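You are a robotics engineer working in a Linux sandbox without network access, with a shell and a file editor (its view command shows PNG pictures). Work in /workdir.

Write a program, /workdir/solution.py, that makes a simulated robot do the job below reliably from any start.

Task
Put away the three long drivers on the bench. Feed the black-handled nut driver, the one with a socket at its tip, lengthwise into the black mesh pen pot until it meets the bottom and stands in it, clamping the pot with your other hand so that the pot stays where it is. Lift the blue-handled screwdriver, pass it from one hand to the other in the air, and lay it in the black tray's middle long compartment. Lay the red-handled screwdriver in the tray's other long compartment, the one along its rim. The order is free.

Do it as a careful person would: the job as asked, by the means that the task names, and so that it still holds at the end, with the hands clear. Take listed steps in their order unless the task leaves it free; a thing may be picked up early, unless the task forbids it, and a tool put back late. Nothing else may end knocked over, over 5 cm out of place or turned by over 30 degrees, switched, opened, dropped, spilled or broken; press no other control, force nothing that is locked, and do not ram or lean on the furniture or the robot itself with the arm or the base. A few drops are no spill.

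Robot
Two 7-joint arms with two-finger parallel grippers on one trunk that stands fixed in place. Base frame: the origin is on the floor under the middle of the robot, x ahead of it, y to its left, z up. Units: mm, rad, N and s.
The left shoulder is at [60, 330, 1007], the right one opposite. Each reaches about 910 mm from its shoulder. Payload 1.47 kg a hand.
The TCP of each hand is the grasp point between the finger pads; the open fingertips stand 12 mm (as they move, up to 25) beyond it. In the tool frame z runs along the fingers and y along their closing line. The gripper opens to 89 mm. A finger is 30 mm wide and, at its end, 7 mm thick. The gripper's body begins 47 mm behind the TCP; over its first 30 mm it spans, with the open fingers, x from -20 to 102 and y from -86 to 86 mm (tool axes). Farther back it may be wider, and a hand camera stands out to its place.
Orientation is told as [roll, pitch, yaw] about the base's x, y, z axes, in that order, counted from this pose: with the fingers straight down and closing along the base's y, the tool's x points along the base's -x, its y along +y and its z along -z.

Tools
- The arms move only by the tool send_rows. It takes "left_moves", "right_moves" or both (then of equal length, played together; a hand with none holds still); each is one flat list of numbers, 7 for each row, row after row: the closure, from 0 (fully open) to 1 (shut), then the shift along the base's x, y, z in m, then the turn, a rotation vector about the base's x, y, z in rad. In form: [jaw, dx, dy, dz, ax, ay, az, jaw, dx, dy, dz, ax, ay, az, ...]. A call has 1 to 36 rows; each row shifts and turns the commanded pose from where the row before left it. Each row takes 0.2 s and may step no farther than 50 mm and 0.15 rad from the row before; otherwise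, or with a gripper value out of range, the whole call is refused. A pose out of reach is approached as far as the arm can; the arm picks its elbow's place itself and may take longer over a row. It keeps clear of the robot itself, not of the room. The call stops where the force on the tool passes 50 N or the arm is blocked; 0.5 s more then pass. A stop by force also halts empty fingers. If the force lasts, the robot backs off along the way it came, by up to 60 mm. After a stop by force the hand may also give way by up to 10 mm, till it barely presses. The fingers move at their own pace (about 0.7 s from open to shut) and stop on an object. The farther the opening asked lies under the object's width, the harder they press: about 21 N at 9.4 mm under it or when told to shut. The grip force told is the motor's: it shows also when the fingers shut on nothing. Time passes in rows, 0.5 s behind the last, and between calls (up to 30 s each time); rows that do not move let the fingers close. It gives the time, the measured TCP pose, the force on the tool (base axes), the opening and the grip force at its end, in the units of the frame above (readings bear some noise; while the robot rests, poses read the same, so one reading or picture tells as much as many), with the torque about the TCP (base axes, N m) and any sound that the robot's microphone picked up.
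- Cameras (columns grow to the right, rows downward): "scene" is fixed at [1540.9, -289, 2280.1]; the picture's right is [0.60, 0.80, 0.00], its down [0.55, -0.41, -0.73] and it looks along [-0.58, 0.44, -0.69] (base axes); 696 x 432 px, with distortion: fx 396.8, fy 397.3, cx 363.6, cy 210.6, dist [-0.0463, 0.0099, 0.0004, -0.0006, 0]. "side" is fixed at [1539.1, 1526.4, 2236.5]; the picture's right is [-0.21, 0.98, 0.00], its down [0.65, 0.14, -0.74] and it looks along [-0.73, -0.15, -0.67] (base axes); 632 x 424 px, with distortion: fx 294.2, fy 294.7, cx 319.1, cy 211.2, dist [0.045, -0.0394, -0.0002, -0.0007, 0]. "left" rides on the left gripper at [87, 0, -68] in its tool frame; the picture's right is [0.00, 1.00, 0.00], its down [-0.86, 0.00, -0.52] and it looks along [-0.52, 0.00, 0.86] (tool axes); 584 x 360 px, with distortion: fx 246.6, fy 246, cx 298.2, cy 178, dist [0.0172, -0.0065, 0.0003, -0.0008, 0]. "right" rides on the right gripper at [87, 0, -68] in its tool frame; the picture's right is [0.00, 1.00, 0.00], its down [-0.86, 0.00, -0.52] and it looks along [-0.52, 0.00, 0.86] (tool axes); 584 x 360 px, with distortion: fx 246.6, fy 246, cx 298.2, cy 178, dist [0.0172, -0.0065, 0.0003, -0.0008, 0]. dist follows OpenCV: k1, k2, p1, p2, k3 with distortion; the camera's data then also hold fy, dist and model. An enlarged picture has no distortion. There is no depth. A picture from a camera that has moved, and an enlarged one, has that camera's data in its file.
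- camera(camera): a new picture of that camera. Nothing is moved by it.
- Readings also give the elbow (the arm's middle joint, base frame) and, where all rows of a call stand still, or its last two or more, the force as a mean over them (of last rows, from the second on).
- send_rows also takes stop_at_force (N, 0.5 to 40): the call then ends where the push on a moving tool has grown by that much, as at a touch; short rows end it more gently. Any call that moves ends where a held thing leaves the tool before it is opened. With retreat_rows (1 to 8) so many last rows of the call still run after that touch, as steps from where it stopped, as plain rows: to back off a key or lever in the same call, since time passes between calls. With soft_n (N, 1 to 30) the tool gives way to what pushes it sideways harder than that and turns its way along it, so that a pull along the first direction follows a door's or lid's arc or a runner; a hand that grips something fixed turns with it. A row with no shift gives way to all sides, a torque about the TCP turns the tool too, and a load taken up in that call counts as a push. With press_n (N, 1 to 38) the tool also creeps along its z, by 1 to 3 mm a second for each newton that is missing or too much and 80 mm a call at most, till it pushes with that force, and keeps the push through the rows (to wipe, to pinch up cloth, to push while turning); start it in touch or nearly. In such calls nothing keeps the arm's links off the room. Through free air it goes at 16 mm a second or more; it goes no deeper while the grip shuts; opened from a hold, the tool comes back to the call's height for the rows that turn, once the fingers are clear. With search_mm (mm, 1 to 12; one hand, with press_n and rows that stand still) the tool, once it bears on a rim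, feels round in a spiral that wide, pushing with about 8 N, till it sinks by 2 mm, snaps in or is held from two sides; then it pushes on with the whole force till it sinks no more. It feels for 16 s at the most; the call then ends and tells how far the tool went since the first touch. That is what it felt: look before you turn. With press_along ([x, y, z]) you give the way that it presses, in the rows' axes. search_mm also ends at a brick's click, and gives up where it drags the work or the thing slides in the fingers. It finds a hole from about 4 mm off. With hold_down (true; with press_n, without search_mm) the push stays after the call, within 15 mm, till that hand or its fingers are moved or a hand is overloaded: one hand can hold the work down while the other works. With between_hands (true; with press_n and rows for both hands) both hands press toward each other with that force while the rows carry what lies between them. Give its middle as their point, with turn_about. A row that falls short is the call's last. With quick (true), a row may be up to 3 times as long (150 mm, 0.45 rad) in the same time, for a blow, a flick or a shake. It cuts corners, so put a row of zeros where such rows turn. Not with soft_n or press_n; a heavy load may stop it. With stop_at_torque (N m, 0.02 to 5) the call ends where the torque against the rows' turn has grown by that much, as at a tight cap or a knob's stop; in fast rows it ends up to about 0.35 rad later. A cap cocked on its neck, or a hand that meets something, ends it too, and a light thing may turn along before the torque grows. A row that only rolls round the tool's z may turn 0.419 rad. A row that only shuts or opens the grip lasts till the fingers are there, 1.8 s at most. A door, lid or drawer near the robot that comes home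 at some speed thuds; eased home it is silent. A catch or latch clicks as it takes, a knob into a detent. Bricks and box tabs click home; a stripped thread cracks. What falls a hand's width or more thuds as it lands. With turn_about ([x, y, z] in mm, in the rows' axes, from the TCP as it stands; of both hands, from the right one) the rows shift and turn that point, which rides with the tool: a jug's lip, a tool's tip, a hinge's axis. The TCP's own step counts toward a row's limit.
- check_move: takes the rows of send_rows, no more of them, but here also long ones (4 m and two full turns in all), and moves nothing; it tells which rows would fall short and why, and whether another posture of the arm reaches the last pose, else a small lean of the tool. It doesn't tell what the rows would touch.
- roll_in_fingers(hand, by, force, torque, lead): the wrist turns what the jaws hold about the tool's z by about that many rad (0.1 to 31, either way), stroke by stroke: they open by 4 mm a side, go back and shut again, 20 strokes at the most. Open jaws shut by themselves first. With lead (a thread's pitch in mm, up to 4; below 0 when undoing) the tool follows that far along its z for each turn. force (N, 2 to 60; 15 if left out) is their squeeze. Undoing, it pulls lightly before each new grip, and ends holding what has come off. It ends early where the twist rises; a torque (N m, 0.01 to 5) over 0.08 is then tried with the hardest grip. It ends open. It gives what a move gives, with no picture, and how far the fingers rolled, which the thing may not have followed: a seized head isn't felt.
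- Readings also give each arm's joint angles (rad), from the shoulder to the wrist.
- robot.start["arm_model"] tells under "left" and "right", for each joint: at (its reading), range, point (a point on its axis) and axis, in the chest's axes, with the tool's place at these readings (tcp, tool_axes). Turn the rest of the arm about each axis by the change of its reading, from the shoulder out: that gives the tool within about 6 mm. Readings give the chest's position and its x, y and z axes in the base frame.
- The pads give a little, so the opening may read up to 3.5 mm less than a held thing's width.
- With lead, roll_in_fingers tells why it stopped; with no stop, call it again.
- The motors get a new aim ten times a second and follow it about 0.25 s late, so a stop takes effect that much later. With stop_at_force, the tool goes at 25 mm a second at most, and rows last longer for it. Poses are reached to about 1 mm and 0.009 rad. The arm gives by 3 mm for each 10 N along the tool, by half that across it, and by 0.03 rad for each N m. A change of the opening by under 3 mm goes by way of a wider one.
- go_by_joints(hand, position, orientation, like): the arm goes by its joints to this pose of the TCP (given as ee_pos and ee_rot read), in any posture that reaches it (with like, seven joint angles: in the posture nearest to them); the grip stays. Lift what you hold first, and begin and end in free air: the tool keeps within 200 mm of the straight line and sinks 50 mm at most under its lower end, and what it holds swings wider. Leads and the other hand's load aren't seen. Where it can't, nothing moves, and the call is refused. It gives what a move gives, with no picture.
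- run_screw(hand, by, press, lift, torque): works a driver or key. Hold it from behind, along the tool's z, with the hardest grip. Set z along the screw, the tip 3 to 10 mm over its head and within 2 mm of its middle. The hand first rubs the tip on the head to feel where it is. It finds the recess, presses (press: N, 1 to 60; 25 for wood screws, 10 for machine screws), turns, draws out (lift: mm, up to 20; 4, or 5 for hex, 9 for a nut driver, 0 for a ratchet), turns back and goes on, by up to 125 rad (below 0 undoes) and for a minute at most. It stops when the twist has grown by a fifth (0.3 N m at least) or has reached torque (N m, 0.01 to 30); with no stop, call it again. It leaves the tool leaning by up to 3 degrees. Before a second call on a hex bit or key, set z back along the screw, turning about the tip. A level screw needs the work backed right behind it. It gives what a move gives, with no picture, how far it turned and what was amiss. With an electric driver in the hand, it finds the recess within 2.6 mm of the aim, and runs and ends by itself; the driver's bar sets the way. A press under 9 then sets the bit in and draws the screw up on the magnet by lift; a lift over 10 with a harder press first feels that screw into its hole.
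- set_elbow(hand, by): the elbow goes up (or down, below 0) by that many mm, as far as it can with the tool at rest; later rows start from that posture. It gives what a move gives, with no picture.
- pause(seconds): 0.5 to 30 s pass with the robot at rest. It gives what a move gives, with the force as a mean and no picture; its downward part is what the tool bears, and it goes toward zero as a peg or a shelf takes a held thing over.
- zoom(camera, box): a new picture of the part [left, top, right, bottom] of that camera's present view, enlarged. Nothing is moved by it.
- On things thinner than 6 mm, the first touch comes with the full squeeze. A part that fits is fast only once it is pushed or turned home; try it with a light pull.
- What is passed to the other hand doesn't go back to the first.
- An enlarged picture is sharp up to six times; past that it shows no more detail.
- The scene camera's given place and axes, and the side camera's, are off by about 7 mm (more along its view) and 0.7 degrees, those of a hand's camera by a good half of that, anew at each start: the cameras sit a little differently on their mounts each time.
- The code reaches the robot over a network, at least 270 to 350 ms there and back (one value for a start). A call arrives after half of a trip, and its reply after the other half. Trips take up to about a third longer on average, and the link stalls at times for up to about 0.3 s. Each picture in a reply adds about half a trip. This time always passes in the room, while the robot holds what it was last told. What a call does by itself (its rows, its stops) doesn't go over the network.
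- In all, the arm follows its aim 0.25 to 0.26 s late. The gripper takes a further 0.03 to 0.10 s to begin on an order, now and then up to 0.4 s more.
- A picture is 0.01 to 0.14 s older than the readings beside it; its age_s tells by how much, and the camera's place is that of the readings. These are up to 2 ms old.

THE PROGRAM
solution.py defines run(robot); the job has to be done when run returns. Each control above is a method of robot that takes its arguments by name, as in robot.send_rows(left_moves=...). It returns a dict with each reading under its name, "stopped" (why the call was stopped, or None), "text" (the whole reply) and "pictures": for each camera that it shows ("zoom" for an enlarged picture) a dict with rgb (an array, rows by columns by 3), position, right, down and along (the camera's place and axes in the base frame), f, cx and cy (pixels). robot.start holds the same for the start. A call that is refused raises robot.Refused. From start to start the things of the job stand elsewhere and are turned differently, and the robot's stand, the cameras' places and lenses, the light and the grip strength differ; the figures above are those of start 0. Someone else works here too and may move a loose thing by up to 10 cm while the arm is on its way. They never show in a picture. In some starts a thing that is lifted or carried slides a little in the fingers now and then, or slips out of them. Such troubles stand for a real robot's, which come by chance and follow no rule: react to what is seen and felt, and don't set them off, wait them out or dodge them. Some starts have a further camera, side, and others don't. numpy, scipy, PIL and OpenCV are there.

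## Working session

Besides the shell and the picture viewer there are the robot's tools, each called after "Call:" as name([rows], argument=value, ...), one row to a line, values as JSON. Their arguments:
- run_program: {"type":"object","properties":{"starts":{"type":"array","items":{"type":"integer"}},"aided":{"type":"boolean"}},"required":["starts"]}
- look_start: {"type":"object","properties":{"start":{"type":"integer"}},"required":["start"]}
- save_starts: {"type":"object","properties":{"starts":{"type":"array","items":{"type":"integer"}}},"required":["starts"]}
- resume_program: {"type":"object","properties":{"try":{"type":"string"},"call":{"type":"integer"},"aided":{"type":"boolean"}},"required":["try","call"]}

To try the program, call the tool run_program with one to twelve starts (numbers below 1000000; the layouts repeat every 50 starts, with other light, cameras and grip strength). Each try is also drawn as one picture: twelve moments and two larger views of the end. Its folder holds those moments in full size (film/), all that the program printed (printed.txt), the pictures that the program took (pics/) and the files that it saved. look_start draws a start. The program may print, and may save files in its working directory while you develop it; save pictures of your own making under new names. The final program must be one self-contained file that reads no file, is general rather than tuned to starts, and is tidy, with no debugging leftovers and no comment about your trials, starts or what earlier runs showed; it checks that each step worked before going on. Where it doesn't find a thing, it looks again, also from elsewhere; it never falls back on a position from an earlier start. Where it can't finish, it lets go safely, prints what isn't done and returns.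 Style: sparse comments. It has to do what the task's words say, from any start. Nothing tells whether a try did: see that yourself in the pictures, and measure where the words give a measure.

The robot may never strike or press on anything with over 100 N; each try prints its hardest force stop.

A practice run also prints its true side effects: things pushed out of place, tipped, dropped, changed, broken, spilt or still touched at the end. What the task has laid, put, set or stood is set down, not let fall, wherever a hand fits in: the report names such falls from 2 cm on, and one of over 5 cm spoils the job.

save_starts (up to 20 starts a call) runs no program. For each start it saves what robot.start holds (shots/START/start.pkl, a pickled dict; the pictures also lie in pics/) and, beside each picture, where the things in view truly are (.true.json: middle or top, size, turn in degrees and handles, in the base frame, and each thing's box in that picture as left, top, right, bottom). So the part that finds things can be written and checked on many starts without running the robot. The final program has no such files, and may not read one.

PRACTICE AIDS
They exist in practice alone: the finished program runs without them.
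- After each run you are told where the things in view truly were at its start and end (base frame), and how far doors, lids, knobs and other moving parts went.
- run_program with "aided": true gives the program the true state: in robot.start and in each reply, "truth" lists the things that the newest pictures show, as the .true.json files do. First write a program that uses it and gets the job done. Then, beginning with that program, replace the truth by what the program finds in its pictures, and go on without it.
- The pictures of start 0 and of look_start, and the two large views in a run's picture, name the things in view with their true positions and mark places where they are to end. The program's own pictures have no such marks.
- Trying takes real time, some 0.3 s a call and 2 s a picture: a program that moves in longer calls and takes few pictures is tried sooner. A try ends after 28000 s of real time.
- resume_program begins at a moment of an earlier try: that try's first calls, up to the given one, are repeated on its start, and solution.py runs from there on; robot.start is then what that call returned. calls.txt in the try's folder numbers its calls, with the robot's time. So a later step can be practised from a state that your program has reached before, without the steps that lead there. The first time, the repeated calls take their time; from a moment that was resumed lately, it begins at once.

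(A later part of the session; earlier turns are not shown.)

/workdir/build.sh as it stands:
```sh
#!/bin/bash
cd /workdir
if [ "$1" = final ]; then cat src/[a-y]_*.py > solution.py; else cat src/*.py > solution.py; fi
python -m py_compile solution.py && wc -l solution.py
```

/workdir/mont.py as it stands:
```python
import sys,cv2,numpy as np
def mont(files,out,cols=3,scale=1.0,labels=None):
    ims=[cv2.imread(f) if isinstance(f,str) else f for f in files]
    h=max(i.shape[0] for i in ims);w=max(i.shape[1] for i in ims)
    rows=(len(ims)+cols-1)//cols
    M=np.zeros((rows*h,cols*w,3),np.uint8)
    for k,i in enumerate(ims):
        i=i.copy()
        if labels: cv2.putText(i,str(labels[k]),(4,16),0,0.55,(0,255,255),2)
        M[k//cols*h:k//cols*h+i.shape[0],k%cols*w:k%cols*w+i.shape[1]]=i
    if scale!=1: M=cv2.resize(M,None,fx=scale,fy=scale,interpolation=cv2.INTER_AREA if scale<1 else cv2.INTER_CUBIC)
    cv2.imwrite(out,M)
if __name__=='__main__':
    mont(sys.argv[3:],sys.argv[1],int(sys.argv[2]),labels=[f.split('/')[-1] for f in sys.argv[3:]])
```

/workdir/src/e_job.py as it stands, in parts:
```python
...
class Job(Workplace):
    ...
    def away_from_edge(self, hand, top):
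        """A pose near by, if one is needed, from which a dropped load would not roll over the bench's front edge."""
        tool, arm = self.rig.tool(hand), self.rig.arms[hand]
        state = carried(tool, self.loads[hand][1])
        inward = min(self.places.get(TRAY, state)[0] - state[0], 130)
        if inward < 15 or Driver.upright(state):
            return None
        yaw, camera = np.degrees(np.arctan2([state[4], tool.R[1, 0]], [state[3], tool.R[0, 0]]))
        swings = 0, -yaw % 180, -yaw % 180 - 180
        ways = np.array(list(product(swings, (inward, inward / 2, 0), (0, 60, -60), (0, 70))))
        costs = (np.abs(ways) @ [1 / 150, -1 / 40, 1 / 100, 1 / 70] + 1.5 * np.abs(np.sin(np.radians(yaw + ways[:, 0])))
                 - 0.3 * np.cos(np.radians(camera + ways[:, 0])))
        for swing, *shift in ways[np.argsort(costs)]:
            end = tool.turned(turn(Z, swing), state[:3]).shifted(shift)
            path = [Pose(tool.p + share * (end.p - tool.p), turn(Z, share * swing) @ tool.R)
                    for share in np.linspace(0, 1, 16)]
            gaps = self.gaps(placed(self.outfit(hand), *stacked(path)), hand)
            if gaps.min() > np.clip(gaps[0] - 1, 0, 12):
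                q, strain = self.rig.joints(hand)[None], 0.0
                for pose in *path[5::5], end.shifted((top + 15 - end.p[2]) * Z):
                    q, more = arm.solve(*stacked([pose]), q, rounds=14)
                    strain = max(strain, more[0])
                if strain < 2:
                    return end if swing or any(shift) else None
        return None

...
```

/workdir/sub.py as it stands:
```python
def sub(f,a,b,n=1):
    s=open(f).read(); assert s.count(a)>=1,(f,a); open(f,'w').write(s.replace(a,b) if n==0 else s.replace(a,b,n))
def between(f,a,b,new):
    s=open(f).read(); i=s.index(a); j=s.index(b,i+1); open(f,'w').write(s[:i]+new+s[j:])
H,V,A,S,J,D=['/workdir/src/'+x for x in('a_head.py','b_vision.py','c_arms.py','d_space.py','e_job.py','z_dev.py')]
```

```bash
cd /workdir && cat t_lift2.py && cat dev.py | head -80 && cat src/z_dev.py && ls runs | tail -30
```

```text
from dev import *
import os
rows=[]
for run in sorted(sum([glob.glob(f'runs/{r}_*') for r in sys.argv[1:]],[])):
    name=os.path.basename(run); L=pickle.load(open(run+'/log.pkl','rb'))
    seen=set()
    for n,(nm,k,r,info) in enumerate(L):
        if nm=='send_rows' and info['where'][-1:]==['pick'] and info['loads'] and not L[n-1][3]['loads']:
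            (h,(d,x)),=info['loads'].items()
            if d in seen or r[h+'_width']<2: continue
            seen.add(d); j=job_at(name+'/../'+name,n); j.loads={h:(TH[d],x)}; j.places={TH[k]:v for k,v in info['places'].items()}
            t=j.rig.tool(h); s0=carried(t,x); t0=time.process_time(); p=j.away_from_edge(h,t.p[2]+80); s=carried(p or t,x); tx=j.places[TRAY][0]
            if abs(j.places[TRAY][1]-s0[1])<130: continue
            rows.append((name[4:],d[:4],round(s0[0]-tx),s0[3:5].round(1),round(s[0]-tx),s[3:5].round(1),round(s[2]-750),round(s[1]-s0[1]),round(TH[d].point(s,[0,TH[d].length])[:,0].min()-tx),round(TH[d].point(s,[0,TH[d].length])[:,0].max()-tx)))
bad=[r for r in rows if r[4]<-20 or r[8]<-165]
for r in bad: print(*r)
print(len(rows),len(bad),'tip in',sum(r[9]>135 for r in rows),'rise',sum(r[6]>90 for r in rows))
import glob,json,pickle,time,sys
src=''.join(open(f).read() for f in sorted(glob.glob('/workdir/src/[a-y]_*.py')))
exec(compile(src,'sol','exec'),globals())
np.set_printoptions(precision=2,suppress=True,linewidth=170)
from mont import mont
def tool(st,h): return Pose(st[h+'_ee_pos'],Rotation.from_euler('xyz',st[h+'_ee_rot']).as_matrix()@FINGERS_DOWN)
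def grippers(st): return [(tool(st,h),st[h+'_width']) for h in HANDS]
NAMES={'nut driver':NUT,'flat screwdriver':FLAT,'cross screwdriver':CROSS,'pen pot':POT,'tool tray':TRAY}
def truth_of(lst):
    T={}
    for t in lst:
        th=NAMES.get(t['name'])
        if th is None: continue
        if 'top' in t:
            if t['size'][1]>60 and TRAY not in T: T[TRAY]=np.array([t['top'][0],t['top'][1]-4,750,np.radians(t['yaw'])])
            continue
        c=np.array(t['centre'],float); a=heading(np.radians(float(t['yaw'])))
        if th is POT: T[th]=c-49*Z
        elif th is TRAY: T[th]=np.r_[c[:2],750,np.radians(t['yaw'])]
        else: T[th]=np.r_[c+a*(52-t['size'][0]/2),a]
    return T
def truth(s):
    return truth_of([t for f in glob.glob(f'/workdir/shots/{s}/pics/*.true.json') for t in json.load(open(f))['things']])
def draw(view,fits,k=1):
    im=cv2.resize(np.clip(view.rgb,0,255).astype(np.uint8)[...,::-1],None,fx=k,fy=k,interpolation=cv2.INTER_CUBIC)
    cs,_=cv2.findContours((view.clear<.5).astype(np.uint8),cv2.RETR_LIST,cv2.CHAIN_APPROX_SIMPLE)
    cv2.drawContours(im,[(c*k).astype(np.int32) for c in cs],-1,(255,0,255),1)
    for th,st in fits:
        if st is None: continue
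        uv,n,f,w,seen=th.measure(st,view,3)
        for p,ff,ww,s in zip(uv,f,w,seen):
            if s: cv2.circle(im,tuple(((p+.5)*k).astype(int)),1,(0,255,0) if ww>.3 and abs(ff)<1.5 else (0,0,255),-1)
        if isinstance(th,Driver):
            p=view.project(th.point(st,np.linspace(104,th.length,12)))
            for q in p: cv2.circle(im,tuple(((np.clip(q,-99,2000)+.5)*k).astype(int)),1,(0,200,255),-1)
    return im
def load(run):
    """list of dict(n,hand,view,truth,info,st) for each picture"""
    L=pickle.load(open(glob.glob(f'/workdir/runs/{run}*/log.pkl')[0],'rb')); st=L[0][2]; out=[]
    cams={h:HandCamera(st['pictures'][h]) for h in HANDS}
    offs=[e[3]['offs'] for e in L if e[3]][-1]
    for h in HANDS: cams[h].offset=offs[h]
    for n,(name,k,r,info) in enumerate(L):
        if name in('camera','start'):
            for h in HANDS:
                if h in r['pictures']:
                    out.append(dict(n=n,hand=h,view=View(r['pictures'][h],cams[h],grippers(st)),raw=r.get('truth',[]),truth=truth_of(r.get('truth',[])),info=info or {},st=st,next=L[n+1][3] if n+1<len(L) else info))
        else: st=r
    return out
def rectify(view,state,span=(-15,240),half=30,k=4):
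    """picture resampled on the plane through the axis facing the camera"""
    s=np.arange(span[0],span[1],1/k); t=np.arange(-half,half,1/k)
    a=state[3:]; side=np.cross(a,across(view.eye-state[:3],a))
    P=state[:3]+(s[None,:,None]-52)*a+t[:,None,None]*side
    return np.clip(sample(view.rgb,view.project(P)),0,255).astype(np.uint8)[...,::-1].copy()
TH={t.name:t for t in (*DRIVERS,POT,TRAY)}
def job_at(run,n):
    L=pickle.load(open(glob.glob(f'/workdir/runs/{run}*/log.pkl')[0],'rb'))
    class R: start=L[0][2]; Refused=KeyError
    j=Job(R); j.rig.now=[e[2] for e in L[:n+1] if e[0]!='camera'][-1]; info=L[min(n+1,len(L)-1)][3]
    j.places={TH[k]:x for k,x in info['places'].items()}; j.loads={h:(TH[d],x) for h,(d,x) in info['loads'].items()}
    return j


# ---- DEV ONLY
import pickle as _pk, time as _t, traceback as _tb, functools as _ft
_LOG, _TXT = [], []
_DROPS, _CHANCE = 0, dict(lay=0.3, hand_over=0.08, feed=0.12)
def _say(*a):
    _TXT.append(' '.join(str(x) for x in a))
np.set_printoptions(precision=2, suppress=True, linewidth=200)
class _Spy:
    def __init__(s, robot):
        s.robot, s.start, s.Refused, s.n = robot, robot.start, robot.Refused, 0
        _LOG.append(('start', {}, robot.start, None))
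        s.dropped, s.rng = [], np.random.default_rng(int(robot.start['pictures']['left']['rgb'].sum()) + 1)
    def __getattr__(s, name):
        def call(**k):
            try: r = getattr(s.robot, name)(**k)
            except s.robot.Refused as e:
                s.n += 1; _LOG.append(('pad', {}, _JOB[0].rig.now, _LOG[-1][3])); _say(f'  {s.n} REFUSED', name, e); raise
            s.n += 1
            j = _JOB[0]
            if _DROPS and name in ('send_rows', 'go_by_joints') and j.loads and len(s.dropped) < _DROPS and _STACK[-1] in _CHANCE:
                (h, (d, x)), = j.loads.items()
                low = carried(Pose(r[h + '_ee_pos'], Rotation.from_euler('xyz', r[h + '_ee_rot']).as_matrix() @ FINGERS_DOWN), x)
                if r[h + '_grip_force'] > 5 and low[2] > 800 and r[OTHER[h] + '_width'] > 40 and s.rng.random() < _CHANCE[_STACK[-1]]:
                    s.robot.send_rows(**{h + '_moves': [0.4, 0, 0, 0, 0, 0, 0] * 3})
                    r = s.robot.send_rows(**{h + '_moves': [1, 0, 0, 0, 0, 0, 0] * 5})
                    s.dropped.append(d); print('FORCED', _STACK[-1], np.round(low[:3]))
            _LOG.append((name, k, r, dict(loads={h: (d.name, x.copy()) for h, (d, x) in j.loads.items()}, places={t.name: x.copy() for t, x in j.places.items()}, where=list(_STACK), jaw=dict(j.rig.jaw), bench=j.bench, offs={h: c.offset.copy() for h, c in j.rig.cameras.items()})))
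            if name in ('camera', 'zoom'): _say(f'  {s.n} camera', k['camera'])
            elif name == 'check_move': _say(f'  {s.n} check', r['text'][:300])
            else:
                h = k.get('hand') or ('left' if 'left_moves' in k else 'right')
                _say(f"  {s.n} {name[:4]} {h} t{r['time']:.0f}", np.round(r[h + '_ee_pos'], 1), 'w', r['left_width'], r['right_width'], 'F', r[h + '_contact_force'], 'g', r[h + '_grip_force'], 'q', np.round(r[h + '_joint angles'], 1), (r['stopped'] or '')[:90])
            return r
        return call
_JOB, _STACK = [None], []
def _short(x):
    if isinstance(x, Thing): return x.name
    if isinstance(x, (list, tuple)): return '[' + ','.join(_short(y) for y in x[:6]) + ']'
    if isinstance(x, (View, Pose)): return type(x).__name__
    if isinstance(x, float): return f'{x:.2f}'
    return str(x)
def _trace(cls, name, enter=False):
    f = getattr(cls, name, None)
    if f is None: return
    @_ft.wraps(f)
    def g(self, *a, **k):
        tag = name + '(' + ','.join(_short(x) for x in a) + ')'
        if enter: _say('>', tag)
        _STACK.append(name); t0 = _t.process_time()
        try: r = f(self, *a, **k)
        except Failed as e:
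            _say('!', tag, repr(e)); raise
        finally: _STACK.pop()
        extra = ''
        if name == 'check_load' and a[0] in self.loads: extra = self.loads[a[0]][1]
        if name in ('follow', 'identify'): extra = self.places.get(a[0])
        if not enter: _say('=', tag, '->', _short(r), extra, f'cpu{_t.process_time() - t0:.1f}')
        return r
    setattr(cls, name, g)
for _n in 'survey search stow pick hand_over lay stand clamp feed withdraw put_back inspect'.split(): _trace(Job, _n, True)
for _n in 'identify refresh follow check_load plan_pick plan_lay in_place'.split(): _trace(Job, _n)
def run(robot):
    spy = _Spy(robot)
    job = _JOB[0] = Job(spy)
    try: job.run()
    except Exception as e:
        _say(_tb.format_exc()); print('EXC', repr(e)[:200])
    finally:
        open('trace.txt', 'w').write('\n'.join(_TXT) + '\n')
        _pk.dump(_LOG, open('log.pkl', 'wb'))
024_start206
024_start207
024_start208
024_start209
024_start210
024_start211
025_start212
025_start213
025_start214
025_start215
025_start216
025_start217
025_start218
025_start219
025_start220
025_start221
025_start222
025_start223
026_start224
026_start225
026_start226
026_start227
026_start228
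026_start229
026_start230
026_start231
026_start232
026_start233
026_start234
026_start235
```

```bash
cd /workdir && time python t_lift2.py 024 025 026 2>&1 | tail -30
```

```text
start201 red  -74 [-0.  1.] -74 [-0.  1.] 65 0 -80 -72
start202 red  -53 [-0.  1.] -53 [-0.  1.] 64 0 -53 -53
start209 red  -81 [-0.3  1. ] -81 [-0.3  1. ] 63 0 -119 -68
start225 red  -97 [-0.1  1. ] -48 [-0.1  1. ] 65 60 -64 -43
start231 red  -95 [0.5 0.9] -48 [-1.  0.] 64 0 -198 4
108 5 tip in 11 rise 1
real	0m3.782s
user	0m3.145s
sys	0m0.721s
```

```bash
cd /workdir && cp src/e_job.py /tmp/e_job.bak && python - <<'E'
from sub import *
sub(J,"(0, 60, -60), (0, 70))))","(0, 60, -60, 120, -120), (0, 70))))")
E
time python t_lift2.py 019 020 021 024 025 026 2>&1 | tail -30; cp src/e_job.py /tmp/e_job.new; cp /tmp/e_job.bak src/e_job.py; python t_lift2.py 019 020 021 024 025 026 2>&1 | tail -30
```

```text
Traceback (most recent call last):
  File "/workdir/t_lift2.py", line 12, in <module>
    t=j.rig.tool(h); s0=carried(t,x); t0=time.process_time(); p=j.away_from_edge(h,t.p[2]+80); s=carried(p or t,x); tx=j.places[TRAY][0]
                                                                                                                       ~~~~~~~~^^^^^^
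KeyError: <dev.Tray object at 0x7f862cad4440>
Traceback (most recent call last):
  File "/workdir/t_lift2.py", line 12, in <module>
    t=j.rig.tool(h); s0=carried(t,x); t0=time.process_time(); p=j.away_from_edge(h,t.p[2]+80); s=carried(p or t,x); tx=j.places[TRAY][0]
                                                                                                                       ~~~~~~~~^^^^^^
KeyError: <dev.Tray object at 0x7f226e1a4440>
real	0m0.920s
user	0m0.807s
sys	0m0.252s
```

```bash
cd /workdir && sed -i "s/if d in seen or r\[h+'_width'\]<2: continue/if d in seen or r[h+'_width']<2 or 'tray' not in info['places']: continue/" t_lift2.py && cp /tmp/e_job.new src/e_job.py && python t_lift2.py 019 020 021 024 025 026 2>&1 | tail -30; cp /tmp/e_job.bak src/e_job.py; python t_lift2.py 019 020 021 024 025 026 2>&1 | tail -30
```

```text
start51 red  -111 [-0.  1.] -56 [-0.  1.] 135 0 -63 -53
start59 red  -87 [-0.3  1. ] -43 [-1.  0.] 64 -120 -194 8
start201 red  -74 [-0.  1.] -74 [-0.  1.] 65 0 -80 -72
start202 red  -53 [-0.  1.] -53 [-0.  1.] 64 0 -53 -53
start209 red  -81 [-0.3  1. ] -41 [-1. -0.] 63 -120 -191 11
start231 red  -95 [0.5 0.9] -48 [-1.  0.] 64 0 -198 4
214 6 tip in 23 rise 3
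start25 red  -99 [-0.1  1. ] -50 [-0.1  1. ] 64 60 -66 -44
start48 red  -79 [-0.1 -1. ] -40 [-1.  0.] 62 -60 -190 12
start51 red  -111 [-0.  1.] -56 [-0.  1.] 135 0 -63 -53
start59 red  -87 [-0.3  1. ] -87 [-0.3  1. ] 64 0 -125 -74
start82 red  -70 [0.1 1. ] -35 [-1.  0.] 65 -60 -186 17
start201 red  -74 [-0.  1.] -74 [-0.  1.] 65 0 -80 -72
start202 red  -53 [-0.  1.] -53 [-0.  1.] 64 0 -53 -53
start209 red  -81 [-0.3  1. ] -81 [-0.3  1. ] 63 0 -119 -68
start225 red  -97 [-0.1  1. ] -48 [-0.1  1. ] 65 60 -64 -43
start231 red  -95 [0.5 0.9] -48 [-1.  0.] 64 0 -198 4
214 10 tip in 23 rise 4
```

```bash
cd /workdir && cp /tmp/e_job.new src/e_job.py && awk 'length>120{print FILENAME": "FNR}' src/[a-y]_*.py; ./build.sh final && grep -nE "truth|open\(|pickle|_DROPS|DEV|import" solution.py; python -m pyflakes solution.py 2>&1 | head; md5sum solution.py
```

```text
1614 solution.py
2:from contextlib import suppress
3:from itertools import islice, product
5:import cv2
6:import numpy as np
7:from scipy.linalg import null_space
8:from scipy.spatial.distance import cdist
9:from scipy.spatial.transform import Rotation
python3.13: No module named pyflakes
d92d7522de47b74095d921de1d18d665  solution.py
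```

Call:
run_program(starts=[1036,1037,1038,1039,1040,1041,1042,1043,1044,1045,1046,1047], aided=false)

```text
start 1036: the program ran to its end; ended at 277 s after 126 calls; force stops 0; side effects: none; picture: runs/027_start1036/film.png
truly, at the start (base frame, mm): pen pot middle [442.0, -53.0, 799.0], turned -154.0 degrees; nut driver middle [530.0, 270.0, 765.0], turned 90.0 degrees; instrument stand middle [24.0, 2220.0, 1025.0], turned 0.0 degrees; flat screwdriver middle [408.0, 377.0, 765.0], turned 130.0 degrees; tool tray top [450.0, -266.0, 754.0], turned 0.0 degrees; cross screwdriver middle [371.0, 163.0, 765.0], turned 119.0 degrees; tool tray top [450.0, -193.0, 754.0], turned 0.0 degrees; tool tray middle [450.0, -270.0, 767.0], turned 0.0 degrees; bolt middle [600.0, -190.0, 759.0], turned 96.0 degrees; bolt middle [615.0, -115.0, 759.0], turned 25.0 degrees; wide capacitor middle [630.0, -240.0, 763.0], turned -10.0 degrees; block battery middle [610.0, 125.0, 774.0], turned 30.0 degrees; tall capacitor middle [608.0, -60.0, 765.0], turned -90.0 degrees; worn eraser middle [649.0, -300.0, 755.0], turned 40.0 degrees; 10 ohm cement resistor middle [620.0, 10.0, 755.0], turned 65.0 degrees; slim capacitor middle [685.0, -90.0, 762.0], turned -50.0 degrees
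truly, at the end (base frame, mm): pen pot middle [442.0, -54.0, 799.0], turned -154.0 degrees; nut driver middle [447.0, -15.0, 868.0], turned -103.0 degrees; instrument stand middle [24.0, 2220.0, 1025.0], turned 0.0 degrees; flat screwdriver middle [451.0, -267.0, 762.0], turned -179.0 degrees; tool tray top [450.0, -265.0, 754.0], turned 0.0 degrees; cross screwdriver middle [450.0, -191.0, 769.0], turned -180.0 degrees; tool tray top [450.0, -192.0, 754.0], turned 0.0 degrees; aa battery middle [611.0, 434.0, 757.0], turned 40.0 degrees; tool tray middle [450.0, -269.0, 767.0], turned 0.0 degrees; sponge middle [660.0, -480.0, 766.0]; spare rectifier board middle [650.0, -378.0, 770.0], turned 12.0 degrees; aa battery middle [671.0, 406.0, 757.0], turned -20.0 degrees; pliers middle [710.0, 497.0, 758.0], turned -8.0 degrees; black test prod middle [642.0, 350.0, 756.0], turned -5.0 degrees
truly, parts that move: green multimeter dial turns from -90 (shut) to 90 (open) degrees: -90 at the start, -90 to -90 on the way, -90 at the end
Setback: the blue screwdriver has slipped out of the left hand.

start 1037: the program ran to its end; ended at 252 s after 112 calls; force stops 0; side effects: none; picture: runs/027_start1037/film.png
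truly, at the start (base frame, mm): pen pot middle [484.0, -112.0, 799.0], turned -152.0 degrees; nut driver middle [562.0, 148.0, 765.0], turned -87.0 degrees; instrument stand middle [74.0, 2170.0, 1025.0], turned 0.0 degrees; flat screwdriver middle [496.0, 335.0, 765.0], turned -167.0 degrees; tool tray top [500.0, -316.0, 754.0], turned 0.0 degrees; cross screwdriver middle [421.0, 165.0, 765.0], turned -106.0 degrees; tool tray top [500.0, -243.0, 754.0], turned 0.0 degrees; tool tray middle [500.0, -320.0, 767.0], turned 0.0 degrees; bolt middle [650.0, -240.0, 759.0], turned 96.0 degrees; bolt middle [665.0, -165.0, 759.0], turned 25.0 degrees; tall capacitor middle [658.0, -110.0, 765.0], turned -90.0 degrees; wide capacitor middle [680.0, -290.0, 763.0], turned -10.0 degrees; 10 ohm cement resistor middle [670.0, -40.0, 755.0], turned 65.0 degrees; worn eraser middle [699.0, -350.0, 755.0], turned 40.0 degrees; slim capacitor middle [735.0, -140.0, 762.0], turned -50.0 degrees
truly, at the end (base frame, mm): pen pot middle [483.0, -112.0, 799.0], turned -152.0 degrees; nut driver middle [485.0, -72.0, 868.0], turned -93.0 degrees; instrument stand middle [74.0, 2170.0, 1025.0], turned 0.0 degrees; flat screwdriver middle [499.0, -313.0, 761.0], turned 1.0 degrees; tool tray top [500.0, -316.0, 754.0], turned 0.0 degrees; cross screwdriver middle [498.0, -243.0, 769.0], turned -179.0 degrees; tool tray top [500.0, -243.0, 754.0], turned 0.0 degrees; tool tray middle [500.0, -320.0, 767.0], turned 0.0 degrees; aa battery middle [661.0, 384.0, 757.0], turned 40.0 degrees; spare rectifier board middle [700.0, -428.0, 770.0], turned 12.0 degrees; sponge middle [710.0, -530.0, 766.0]
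truly, parts that move: green multimeter dial turns from -90 (shut) to 90 (open) degrees: -90 at the start, -90 to -90 on the way, -90 at the end

start 1038: the program ran to its end; ended at 250 s after 118 calls; force stops 0; side effects: none; picture: runs/027_start1038/film.png
truly, at the start (base frame, mm): pen pot middle [519.0, 28.0, 799.0], turned -12.0 degrees; nut driver middle [530.0, 220.0, 765.0], turned 90.0 degrees; instrument stand middle [24.0, 2170.0, 1025.0], turned 0.0 degrees; flat screwdriver middle [378.0, 397.0, 765.0], turned 47.0 degrees; tool tray top [450.0, -316.0, 754.0], turned 0.0 degrees; cross screwdriver middle [449.0, -65.0, 765.0], turned 9.0 degrees; tool tray top [450.0, -243.0, 754.0], turned 0.0 degrees; tool tray middle [450.0, -320.0, 767.0], turned 0.0 degrees; bolt middle [600.0, -240.0, 759.0], turned 96.0 degrees; bolt middle [615.0, -165.0, 759.0], turned 25.0 degrees; wide capacitor middle [630.0, -290.0, 763.0], turned -10.0 degrees; tall capacitor middle [608.0, -110.0, 765.0], turned -90.0 degrees; worn eraser middle [649.0, -350.0, 755.0], turned 40.0 degrees; slim capacitor middle [685.0, -140.0, 762.0], turned -50.0 degrees; 10 ohm cement resistor middle [620.0, -40.0, 755.0], turned 65.0 degrees; spare rectifier board middle [650.0, -428.0, 770.0], turned 12.0 degrees
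truly, at the end (base frame, mm): pen pot middle [520.0, 28.0, 799.0], turned -12.0 degrees; nut driver middle [520.0, 67.0, 868.0], turned -89.0 degrees; instrument stand middle [24.0, 2170.0, 1025.0], turned 0.0 degrees; flat screwdriver middle [451.0, -324.0, 761.0], turned -179.0 degrees; tool tray top [450.0, -318.0, 754.0], turned 0.0 degrees; cross screwdriver middle [450.0, -246.0, 769.0], turned -180.0 degrees; tool tray top [450.0, -245.0, 754.0], turned 0.0 degrees; tool tray middle [450.0, -321.0, 767.0], turned 0.0 degrees; aa battery middle [611.0, 384.0, 757.0], turned 40.0 degrees; sponge middle [660.0, -530.0, 766.0]; spare rectifier board middle [650.0, -428.0, 770.0], turned 12.0 degrees; worn eraser middle [649.0, -350.0, 755.0], turned 40.0 degrees; pliers middle [710.0, 447.0, 758.0], turned -8.0 degrees; aa battery middle [671.0, 356.0, 757.0], turned -20.0 degrees; wide capacitor middle [630.0, -290.0, 763.0], turned -10.0 degrees
truly, parts that move: green multimeter dial turns from -90 (shut) to 90 (open) degrees: -90 at the start, -90 to -90 on the way, -90 at the end

start 1039: the program ran to its end; ended at 247 s after 111 calls; force stops 0; side effects: none; picture: runs/027_start1039/film.png
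truly, at the start (base frame, mm): pen pot middle [536.0, -71.0, 799.0], turned 169.0 degrees; nut driver middle [530.0, 220.0, 765.0], turned 90.0 degrees; instrument stand middle [24.0, 2170.0, 1025.0], turned 0.0 degrees; flat screwdriver middle [350.0, 389.0, 765.0], turned -90.0 degrees; tool tray top [450.0, -316.0, 754.0], turned 0.0 degrees; cross screwdriver middle [387.0, 9.0, 765.0], turned -128.0 degrees; tool tray top [450.0, -243.0, 754.0], turned 0.0 degrees; block battery middle [610.0, 75.0, 774.0], turned 30.0 degrees; tool tray middle [450.0, -320.0, 767.0], turned 0.0 degrees; red test prod middle [642.0, 129.0, 756.0], turned 9.0 degrees; 10 ohm cement resistor middle [620.0, -40.0, 755.0], turned 65.0 degrees; tall capacitor middle [608.0, -110.0, 765.0], turned -90.0 degrees; insulating tape middle [675.0, 25.0, 759.0], turned 0.0 degrees
truly, at the end (base frame, mm): pen pot middle [536.0, -71.0, 799.0], turned 168.0 degrees; nut driver middle [544.0, -32.0, 867.0], turned -124.0 degrees; instrument stand middle [24.0, 2170.0, 1025.0], turned 0.0 degrees; flat screwdriver middle [451.0, -315.0, 762.0], turned -179.0 degrees; tool tray top [450.0, -316.0, 754.0], turned 0.0 degrees; cross screwdriver middle [450.0, -242.0, 769.0], turned -180.0 degrees; tool tray top [450.0, -243.0, 754.0], turned 0.0 degrees; tool tray middle [450.0, -320.0, 767.0], turned 0.0 degrees; aa battery middle [611.0, 384.0, 757.0], turned 40.0 degrees; sponge middle [660.0, -530.0, 766.0]; spare rectifier board middle [650.0, -428.0, 770.0], turned 12.0 degrees; worn eraser middle [649.0, -350.0, 755.0], turned 40.0 degrees; pliers middle [710.0, 447.0, 758.0], turned -8.0 degrees; aa battery middle [671.0, 356.0, 757.0], turned -20.0 degrees; wide capacitor middle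 [630.0, -290.0, 763.0], turned -10.0 degrees
truly, parts that move: green multimeter dial turns from -90 (shut) to 90 (open) degrees: -90 at the start, -90 to -90 on the way, -90 at the end

start 1040: the program ran to its end; ended at 274 s after 124 calls; force stops 0; side effects: none; picture: runs/027_start1040/film.png
truly, at the start (base frame, mm): pen pot middle [606.0, 59.0, 799.0], turned -92.0 degrees; nut driver middle [630.0, 270.0, 765.0], turned 90.0 degrees; instrument stand middle [124.0, 2220.0, 1025.0], turned 0.0 degrees; flat screwdriver middle [523.0, 383.0, 765.0], turned -117.0 degrees; tool tray top [550.0, -266.0, 754.0], turned 0.0 degrees; cross screwdriver middle [499.0, 33.0, 765.0], turned 111.0 degrees; tool tray top [550.0, -193.0, 754.0], turned 0.0 degrees; tool tray middle [550.0, -270.0, 767.0], turned 0.0 degrees; block battery middle [710.0, 125.0, 774.0], turned 30.0 degrees
truly, at the end (base frame, mm): pen pot middle [605.0, 60.0, 799.0], turned -92.0 degrees; nut driver middle [598.0, 98.0, 867.0], turned -82.0 degrees; instrument stand middle [124.0, 2220.0, 1025.0], turned 0.0 degrees; flat screwdriver middle [549.0, -264.0, 769.0], turned 0.0 degrees; tool tray top [550.0, -266.0, 754.0], turned 0.0 degrees; cross screwdriver middle [550.0, -194.0, 769.0], turned 180.0 degrees; tool tray top [550.0, -193.0, 754.0], turned 0.0 degrees; tool tray middle [550.0, -270.0, 767.0], turned 0.0 degrees
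truly, parts that move: green multimeter dial turns from -90 (shut) to 90 (open) degrees: -90 at the start, -90 to -90 on the way, -90 at the end
Setback: the blue screwdriver has slipped out of the left hand.

start 1041: the program ran to its end; ended at 252 s after 111 calls; force stops 0; side effects: none; picture: runs/027_start1041/film.png
truly, at the start (base frame, mm): pen pot middle [507.0, -131.0, 799.0], turned -148.0 degrees; nut driver middle [457.0, 173.0, 765.0], turned -98.0 degrees; instrument stand middle [24.0, 2170.0, 1025.0], turned 0.0 degrees; flat screwdriver middle [395.0, 402.0, 765.0], turned 33.0 degrees; tool tray top [450.0, -316.0, 754.0], turned 0.0 degrees; cross screwdriver middle [380.0, 100.0, 765.0], turned 90.0 degrees; tool tray top [450.0, -243.0, 754.0], turned 0.0 degrees; tool tray middle [450.0, -320.0, 767.0], turned 0.0 degrees; block battery middle [610.0, 75.0, 774.0], turned 30.0 degrees; red test prod middle [642.0, 129.0, 756.0], turned 9.0 degrees; 10 ohm cement resistor middle [620.0, -40.0, 755.0], turned 65.0 degrees; bolt middle [600.0, -240.0, 759.0], turned 96.0 degrees; tall capacitor middle [608.0, -110.0, 765.0], turned -90.0 degrees; wide capacitor middle [630.0, -290.0, 763.0], turned -10.0 degrees; insulating tape middle [675.0, 25.0, 759.0], turned 0.0 degrees; bolt middle [615.0, -165.0, 759.0], turned 25.0 degrees
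truly, at the end (base frame, mm): pen pot middle [508.0, -131.0, 799.0], turned -148.0 degrees; nut driver middle [506.0, -91.0, 867.0], turned -82.0 degrees; instrument stand middle [24.0, 2170.0, 1025.0], turned 0.0 degrees; flat screwdriver middle [454.0, -321.0, 761.0], turned -180.0 degrees; tool tray top [450.0, -316.0, 754.0], turned 0.0 degrees; cross screwdriver middle [449.0, -243.0, 769.0], turned -180.0 degrees; tool tray top [450.0, -243.0, 754.0], turned 0.0 degrees; tool tray middle [450.0, -320.0, 767.0], turned 0.0 degrees; aa battery middle [611.0, 384.0, 757.0], turned 40.0 degrees; sponge middle [660.0, -530.0, 766.0]; spare rectifier board middle [650.0, -428.0, 770.0], turned 12.0 degrees; worn eraser middle [649.0, -350.0, 755.0], turned 40.0 degrees; pliers middle [710.0, 447.0, 758.0], turned -8.0 degrees; aa battery middle [671.0, 356.0, 757.0], turned -20.0 degrees; wide capacitor middle [630.0, -290.0, 763.0], turned -10.0 degrees
truly, parts that move: green multimeter dial turns from -90 (shut) to 90 (open) degrees: -90 at the start, -90 to -90 on the way, -90 at the end

start 1042: the program ran to its end; ended at 232 s after 109 calls; force stops 0; side effects: none; picture: runs/027_start1042/film.png
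truly, at the start (base frame, mm): pen pot middle [536.0, -18.0, 799.0], turned -73.0 degrees; nut driver middle [580.0, 270.0, 765.0], turned 90.0 degrees; instrument stand middle [74.0, 2220.0, 1025.0], turned 0.0 degrees; flat screwdriver middle [511.0, 358.0, 765.0], turned -97.0 degrees; tool tray top [500.0, -266.0, 754.0], turned 0.0 degrees; cross screwdriver middle [421.0, 111.0, 765.0], turned -79.0 degrees; tool tray top [500.0, -193.0, 754.0], turned 0.0 degrees; tool tray middle [500.0, -270.0, 767.0], turned 0.0 degrees; block battery middle [660.0, 125.0, 774.0], turned 30.0 degrees
truly, at the end (base frame, mm): pen pot middle [536.0, -18.0, 799.0], turned -73.0 degrees; nut driver middle [535.0, 21.0, 868.0], turned -91.0 degrees; instrument stand middle [74.0, 2220.0, 1025.0], turned 0.0 degrees; flat screwdriver middle [500.0, -266.0, 761.0], turned 0.0 degrees; tool tray top [500.0, -266.0, 754.0], turned 0.0 degrees; cross screwdriver middle [498.0, -193.0, 769.0], turned -180.0 degrees; tool tray top [500.0, -193.0, 754.0], turned 0.0 degrees; tool tray middle [500.0, -270.0, 767.0], turned 0.0 degrees; aa battery middle [661.0, 434.0, 757.0], turned 40.0 degrees; sponge middle [710.0, -480.0, 766.0]; spare rectifier board middle [700.0, -378.0, 770.0], turned 12.0 degrees
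truly, parts that move: green multimeter dial turns from -90 (shut) to 90 (open) degrees: -90 at the start, -90 to -90 on the way, -90 at the end; top bench drawer slides from 0 (shut) to 360 (open) mm: 0 at the start, 0 to 0 on the way, 0 at the end

start 1043: the program ran to its end; ended at 251 s after 113 calls; force stops 0; side effects: none; picture: runs/027_start1043/film.png
truly, at the start (base frame, mm): pen pot middle [426.0, -116.0, 799.0], turned -35.0 degrees; nut driver middle [580.0, 170.0, 765.0], turned 90.0 degrees; instrument stand middle [74.0, 2120.0, 1025.0], turned 0.0 degrees; flat screwdriver middle [486.0, 367.0, 765.0], turned 19.0 degrees; tool tray top [500.0, -366.0, 754.0], turned 0.0 degrees; cross screwdriver middle [442.0, 102.0, 765.0], turned 128.0 degrees; tool tray top [500.0, -293.0, 754.0], turned 0.0 degrees; tool tray middle [500.0, -370.0, 767.0], turned 0.0 degrees; bolt middle [650.0, -290.0, 759.0], turned 96.0 degrees; bolt middle [665.0, -215.0, 759.0], turned 25.0 degrees; tall capacitor middle [658.0, -160.0, 765.0], turned -90.0 degrees
truly, at the end (base frame, mm): pen pot middle [425.0, -116.0, 799.0], turned -35.0 degrees; nut driver middle [433.0, -78.0, 868.0], turned -104.0 degrees; instrument stand middle [74.0, 2120.0, 1025.0], turned 0.0 degrees; flat screwdriver middle [498.0, -367.0, 761.0], turned -1.0 degrees; tool tray top [500.0, -366.0, 754.0], turned 0.0 degrees; cross screwdriver middle [500.0, -294.0, 769.0], turned -179.0 degrees; tool tray top [500.0, -293.0, 754.0], turned 0.0 degrees; tool tray middle [500.0, -370.0, 767.0], turned 0.0 degrees; spare rectifier board middle [700.0, -478.0, 770.0], turned 12.0 degrees; sponge middle [710.0, -580.0, 766.0]; aa battery middle [661.0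, 334.0, 757.0], turned 40.0 degrees; worn eraser middle [699.0, -400.0, 755.0], turned 40.0 degrees
truly, parts that move: green multimeter dial turns from -90 (shut) to 90 (open) degrees: -90 at the start, -90 to -90 on the way, -90 at the end; top bench drawer slides from 0 (shut) to 360 (open) mm: 0 at the start, 0 to 0 on the way, 0 at the end

start 1044: the program ran to its end; ended at 277 s after 129 calls; force stops 0; side effects: none; picture: runs/027_start1044/film.png
truly, at the start (base frame, mm): pen pot middle [518.0, -171.0, 799.0], turned -12.0 degrees; nut driver middle [580.0, 170.0, 765.0], turned 90.0 degrees; instrument stand middle [74.0, 2120.0, 1025.0], turned 0.0 degrees; flat screwdriver middle [432.0, 235.0, 765.0], turned 88.0 degrees; tool tray top [500.0, -366.0, 754.0], turned 0.0 degrees; cross screwdriver middle [409.0, -41.0, 765.0], turned -100.0 degrees; tool tray top [500.0, -293.0, 754.0], turned 0.0 degrees; tool tray middle [500.0, -370.0, 767.0], turned 0.0 degrees; bolt middle [650.0, -290.0, 759.0], turned 96.0 degrees; bolt middle [665.0, -215.0, 759.0], turned 25.0 degrees; tall capacitor middle [658.0, -160.0, 765.0], turned -90.0 degrees
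truly, at the end (base frame, mm): pen pot middle [520.0, -170.0, 799.0], turned -14.0 degrees; nut driver middle [517.0, -132.0, 868.0], turned -96.0 degrees; instrument stand middle [74.0, 2120.0, 1025.0], turned 0.0 degrees; flat screwdriver middle [499.0, -369.0, 761.0], turned -1.0 degrees; tool tray top [500.0, -366.0, 754.0], turned 0.0 degrees; cross screwdriver middle [498.0, -292.0, 769.0], turned 180.0 degrees; tool tray top [500.0, -293.0, 754.0], turned 0.0 degrees; tool tray middle [500.0, -370.0, 767.0], turned 0.0 degrees; spare rectifier board middle [700.0, -478.0, 770.0], turned 12.0 degrees; sponge middle [710.0, -580.0, 766.0]; aa battery middle [661.0, 334.0, 757.0], turned 40.0 degrees; worn eraser middle [699.0, -400.0, 755.0], turned 40.0 degrees
truly, parts that move: green multimeter dial turns from -90 (shut) to 90 (open) degrees: -90 at the start, -90 to -90 on the way, -90 at the end
Setback: the red screwdriver has slipped out of the right hand.

start 1045: the program ran to its end; ended at 241 s after 111 calls; force stops 0; side effects: none; picture: runs/027_start1045/film.png
truly, at the start (base frame, mm): pen pot middle [563.0, -188.0, 799.0], turned 88.0 degrees; nut driver middle [585.0, 119.0, 765.0], turned 94.0 degrees; instrument stand middle [74.0, 2120.0, 1025.0], turned 0.0 degrees; flat screwdriver middle [479.0, 115.0, 765.0], turned 83.0 degrees; tool tray top [500.0, -366.0, 754.0], turned 0.0 degrees; cross screwdriver middle [469.0, -127.0, 765.0], turned -78.0 degrees; tool tray top [500.0, -293.0, 754.0], turned 0.0 degrees; tool tray middle [500.0, -370.0, 767.0], turned 0.0 degrees
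truly, at the end (base frame, mm): pen pot middle [564.0, -188.0, 799.0], turned 87.0 degrees; nut driver middle [566.0, -148.0, 867.0], turned -122.0 degrees; instrument stand middle [74.0, 2120.0, 1025.0], turned 0.0 degrees; flat screwdriver middle [499.0, -365.0, 761.0], turned 0.0 degrees; tool tray top [500.0, -366.0, 754.0], turned 0.0 degrees; cross screwdriver middle [500.0, -293.0, 769.0], turned -180.0 degrees; tool tray top [500.0, -293.0, 754.0], turned 0.0 degrees; tool tray middle [500.0, -370.0, 767.0], turned 0.0 degrees; spare rectifier board middle [700.0, -478.0, 770.0], turned 12.0 degrees; sponge middle [710.0, -580.0, 766.0]; aa battery middle [661.0, 334.0, 757.0], turned 40.0 degrees
truly, parts that move: green multimeter dial turns from -90 (shut) to 90 (open) degrees: -90 at the start, -90 to -90 on the way, -90 at the end

start 1046: the program ran to its end; ended at 258 s after 114 calls; force stops 0; side effects: none; picture: runs/027_start1046/film.png
truly, at the start (base frame, mm): pen pot middle [466.0, -38.0, 799.0], turned 71.0 degrees; nut driver middle [530.0, 270.0, 765.0], turned 90.0 degrees; instrument stand middle [24.0, 2220.0, 1025.0], turned 0.0 degrees; flat screwdriver middle [394.0, 306.0, 765.0], turned 179.0 degrees; tool tray top [450.0, -266.0, 754.0], turned 0.0 degrees; cross screwdriver middle [357.0, 171.0, 765.0], turned -114.0 degrees; tool tray top [450.0, -193.0, 754.0], turned 0.0 degrees; tool tray middle [450.0, -270.0, 767.0], turned 0.0 degrees; block battery middle [610.0, 125.0, 774.0], turned 30.0 degrees; bolt middle [600.0, -190.0, 759.0], turned 96.0 degrees; tall capacitor middle [608.0, -60.0, 765.0], turned -90.0 degrees; bolt middle [615.0, -115.0, 759.0], turned 25.0 degrees
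truly, at the end (base frame, mm): pen pot middle [465.0, -38.0, 799.0], turned 71.0 degrees; nut driver middle [474.0, 0.0, 868.0], turned -100.0 degrees; instrument stand middle [24.0, 2220.0, 1025.0], turned 0.0 degrees; flat screwdriver middle [451.0, -269.0, 762.0], turned -178.0 degrees; tool tray top [450.0, -266.0, 754.0], turned 0.0 degrees; cross screwdriver middle [449.0, -193.0, 769.0], turned 180.0 degrees; tool tray top [450.0, -193.0, 754.0], turned 0.0 degrees; aa battery middle [611.0, 434.0, 757.0], turned 40.0 degrees; tool tray middle [450.0, -270.0, 767.0], turned 0.0 degrees; sponge middle [660.0, -480.0, 766.0]; spare rectifier board middle [650.0, -378.0, 770.0], turned 12.0 degrees; aa battery middle [671.0, 406.0, 757.0], turned -20.0 degrees; pliers middle [710.0, 497.0, 758.0], turned -8.0 degrees; black test prod middle [642.0, 350.0, 756.0], turned -5.0 degrees
truly, parts that move: green multimeter dial turns from -90 (shut) to 90 (open) degrees: -90 at the start, -90 to -90 on the way, -90 at the end

start 1047: the program ran to its end; ended at 236 s after 110 calls; force stops 0; side effects: none; picture: runs/027_start1047/film.png
truly, at the start (base frame, mm): pen pot middle [495.0, -37.0, 799.0], turned -24.0 degrees; nut driver middle [515.0, 237.0, 765.0], turned 88.0 degrees; instrument stand middle [24.0, 2220.0, 1025.0], turned 0.0 degrees; flat screwdriver middle [448.0, 474.0, 765.0], turned -11.0 degrees; tool tray top [450.0, -266.0, 754.0], turned 0.0 degrees; cross screwdriver middle [369.0, -23.0, 765.0], turned 114.0 degrees; tool tray top [450.0, -193.0, 754.0], turned 0.0 degrees; block battery middle [610.0, 125.0, 774.0], turned 30.0 degrees; tool tray middle [450.0, -270.0, 767.0], turned 0.0 degrees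; 10 ohm cement resistor middle [620.0, 10.0, 755.0], turned 65.0 degrees; tall capacitor middle [608.0, -60.0, 765.0], turned -90.0 degrees; red test prod middle [642.0, 179.0, 756.0], turned 9.0 degrees; insulating tape middle [675.0, 75.0, 759.0], turned 0.0 degrees; bolt middle [615.0, -115.0, 759.0], turned 25.0 degrees; bolt middle [600.0, -190.0, 759.0], turned 96.0 degrees; 47 ohm cement resistor middle [675.0, -15.0, 755.0], turned 100.0 degrees
truly, at the end (base frame, mm): pen pot middle [495.0, -37.0, 799.0], turned -24.0 degrees; nut driver middle [495.0, 2.0, 868.0], turned -93.0 degrees; instrument stand middle [24.0, 2220.0, 1025.0], turned 0.0 degrees; flat screwdriver middle [451.0, -268.0, 761.0], turned 180.0 degrees; tool tray top [450.0, -266.0, 754.0], turned 0.0 degrees; cross screwdriver middle [448.0, -192.0, 769.0], turned -180.0 degrees; tool tray top [450.0, -193.0, 754.0], turned 0.0 degrees; aa battery middle [611.0, 434.0, 757.0], turned 40.0 degrees; tool tray middle [450.0, -270.0, 767.0], turned 0.0 degrees; sponge middle [660.0, -480.0, 766.0]; spare rectifier board middle [650.0, -378.0, 770.0], turned 12.0 degrees; aa battery middle [671.0, 406.0, 757.0], turned -20.0 degrees; pliers middle [710.0, 497.0, 758.0], turned -8.0 degrees; black test prod middle [642.0, 350.0, 756.0], turned -5.0 degrees
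truly, parts that move: green multimeter dial turns from -90 (shut) to 90 (open) degrees: -90 at the start, -90 to -90 on the way, -90 at the end
```

View /workdir/runs/027_start1040/film.png

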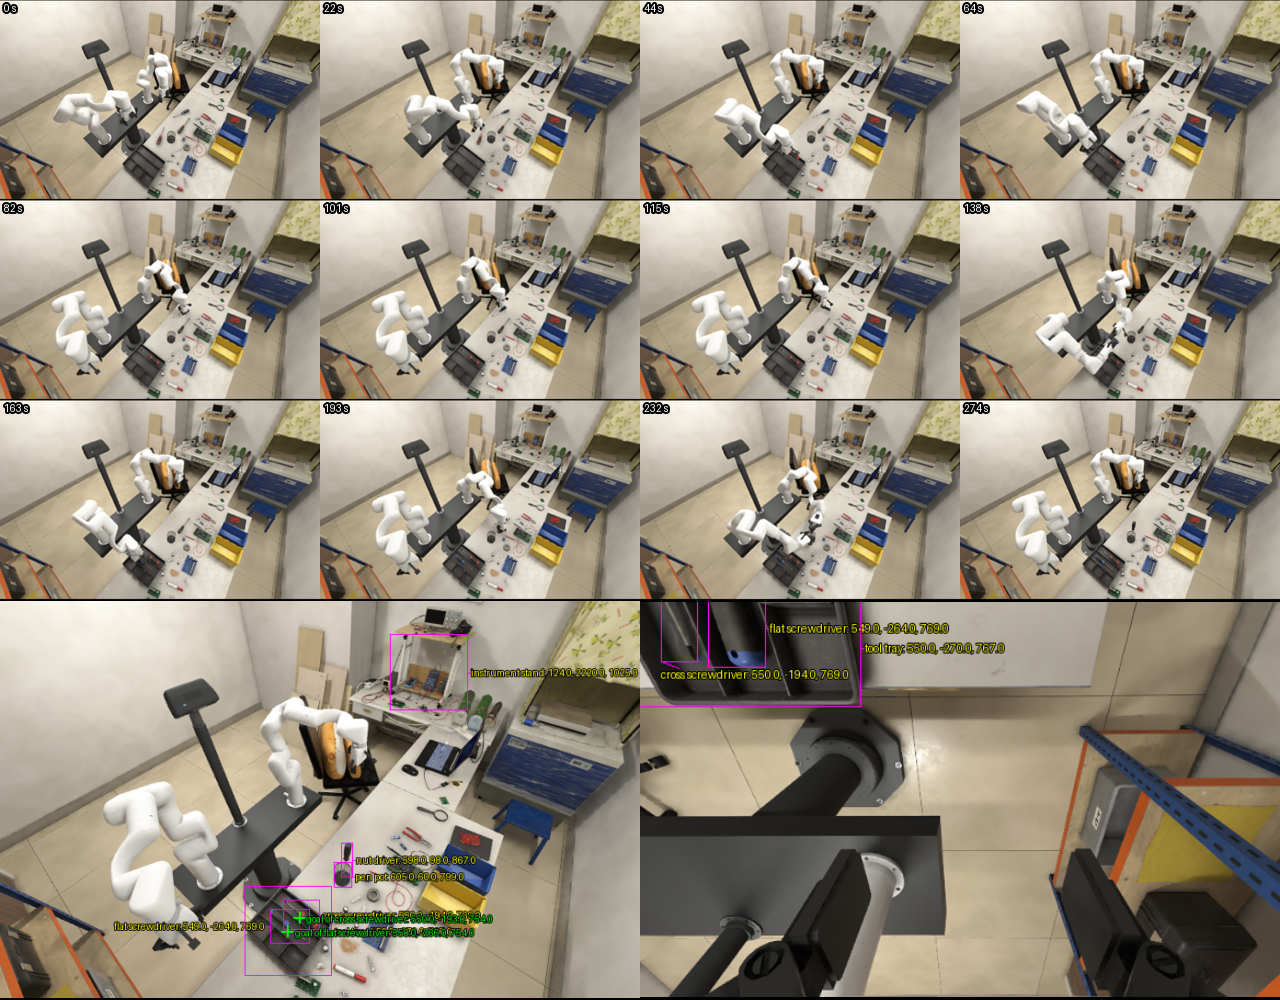

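```bash
cd /workdir && ls runs/027_start1040 runs/027_start1040/film runs/027_start1040/pics | head -80; cat runs/027_start1040/calls.txt | cut -c1-150 | sed -n 1,130p
```

```text
runs/027_start1040:
calls.txt
film
film.png
pics
printed.txt
solution.py

runs/027_start1040/film:
00_0s.png
01_22s.png
02_44s.png
03_64s.png
04_82s.png
05_101s.png
06_115s.png
07_138s.png
08_163s.png
09_193s.png
10_232s.png
11_274s.png

runs/027_start1040/pics:
000_left.json
000_left.png
000_right.json
000_right.png
000_scene.json
000_scene.png
000_side.json
000_side.png
002_left.json
002_left.png
005_right.json
005_right.png
011_right.json
011_right.png
013_right.json
013_right.png
021_right.json
021_right.png
023_right.json
023_right.png
026_right.json
026_right.png
037_right.json
037_right.png
042_left.json
042_left.png
045_left.json
045_left.png
054_left.json
054_left.png
058_left.json
058_left.png
061_left.json
061_left.png
069_left.json
069_left.png
075_left.json
075_left.png
077_right.json
077_right.png
079_left.json
079_left.png
080_right.json
080_right.png
088_right.json
088_right.png
092_right.json
092_right.png
094_right.json
094_right.png
104_right.json
104_right.png
109_left.json
109_left.png
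111_left.json
111_left.png
117_left.json
1 4.0 s go_by_joints
2 4.4 s camera
3 8.8 s go_by_joints
4 9.1 s camera
5 16.8 s go_by_joints
6 19.9 s go_by_joints
7 22.0 s send_rows
8 22.4 s camera
9 25.2 s send_rows
10 25.5 s camera
11 29.4 s send_rows
12 31.3 s send_rows
13 33.3 s send_rows
14 38.6 s send_rows
15 41.1 s send_rows
16 41.4 s camera
17 43.3 s go_by_joints
18 43.7 s camera
19 46.5 s send_rows
20 46.9 s camera
21 48.7 s send_rows
22 52.3 s send_rows
23 54.2 s send_rows
24 57.5 s send_rows
25 59.6 s send_rows
26 61.2 s send_rows
27 63.7 s go_by_joints
28 64.1 s camera
29 66.6 s go_by_joints
30 70.1 s go_by_joints
31 72.2 s send_rows
32 72.6 s camera
33 75.4 s send_rows
34 75.8 s camera
35 79.6 s send_rows
36 81.7 s send_rows
37 83.8 s send_rows
38 86.6 s send_rows
39 89.1 s send_rows
40 91.7 s go_by_joints
41 92.2 s camera
42 95.4 s go_by_joints
43 97.5 s send_rows
44 97.9 s camera
45 100.5 s send_rows
46 100.9 s camera
47 104.8 s send_rows
48 107.0 s send_rows
49 109.1 s send_rows
50 114.6 s send_rows
51 117.2 s send_rows
52 117.6 s camera
53 120.5 s send_rows
54 123.0 s go_by_joints
55 125.1 s go_by_joints
56 129.2 s go_by_joints
57 129.6 s camera
58 130.2 s camera
59 133.0 s send_rows
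60 133.4 s camera
61 134.0 s camera
62 137.6 s send_rows
63 139.7 s send_rows
64 141.8 s send_rows
65 144.9 s send_rows
66 148.1 s go_by_joints
67 148.5 s camera
68 151.2 s go_by_joints
69 153.7 s go_by_joints
70 154.1 s camera
71 156.9 s send_rows
72 157.4 s camera
73 159.1 s send_rows
74 162.8 s send_rows
75 164.7 s send_rows
76 168.0 s send_rows
77 170.1 s send_rows
78 171.8 s send_rows
79 173.5 s go_by_joints
80 173.9 s camera
81 177.4 s go_by_joints
82 181.1 s go_by_joints
83 182.9 s send_rows
84 183.3 s camera
85 186.1 s send_rows
86 186.6 s camera
87 190.5 s send_rows
88 192.6 s send_rows
89 194.7 s send_rows
90 197.2 s send_rows
91 197.6 s camera
92 199.4 s go_by_joints
93 201.2 s send_rows
94 205.3 s go_by_joints
95 205.8 s camera
96 208.6 s send_rows
97 209.1 s camera
98 213.0 s send_rows
99 214.9 s send_rows
100 216.9 s go_by_joints
101 218.8 s go_by_joints
102 219.2 s camera
103 222.9 s send_rows
104 223.4 s camera
105 225.2 s send_rows
106 232.3 s send_rows
107 236.4 s send_rows
108 238.5 s send_rows
109 242.0 s send_rows
110 243.8 s send_rows
111 246.7 s send_rows
112 249.7 s go_by_joints
113 251.4 s send_rows
114 253.7 s go_by_joints
115 254.1 s camera
116 256.0 s send_rows
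117 260.2 s go_by_joints
118 260.6 s camera
119 262.5 s send_rows
120 262.9 s camera
121 264.8 s send_rows
122 269.2 s go_by_joints
123 269.6 s camera
124 273.5 s go_by_joints
```

```bash
cd /workdir && cat > t_end.py <<'E'
import glob,sys,cv2,numpy as np
rows=[]
runs=sorted(glob.glob(f'runs/{sys.argv[1]}_*'))
for run in runs:
    ps=[p for p in sorted(glob.glob(run+'/pics/*.png')) if 'left' in p or 'right' in p]
    ims=[]
    for p in ps[-2:]:
        im=cv2.imread(p); im=cv2.resize(im[10:310,90:510],(330,236),interpolation=cv2.INTER_AREA)
        cv2.putText(im,run.split('start')[1],(4,16),0,0.55,(0,0,255),2); ims.append(im)
    rows.append(np.hstack(ims))
while len(rows)%2: rows.append(rows[0]*0)
cv2.imwrite('v/end.png',np.vstack([np.hstack(rows[i:i+2]) for i in range(0,len(rows),2)]))
E
python t_end.py 027
```

```text
(no output)
```

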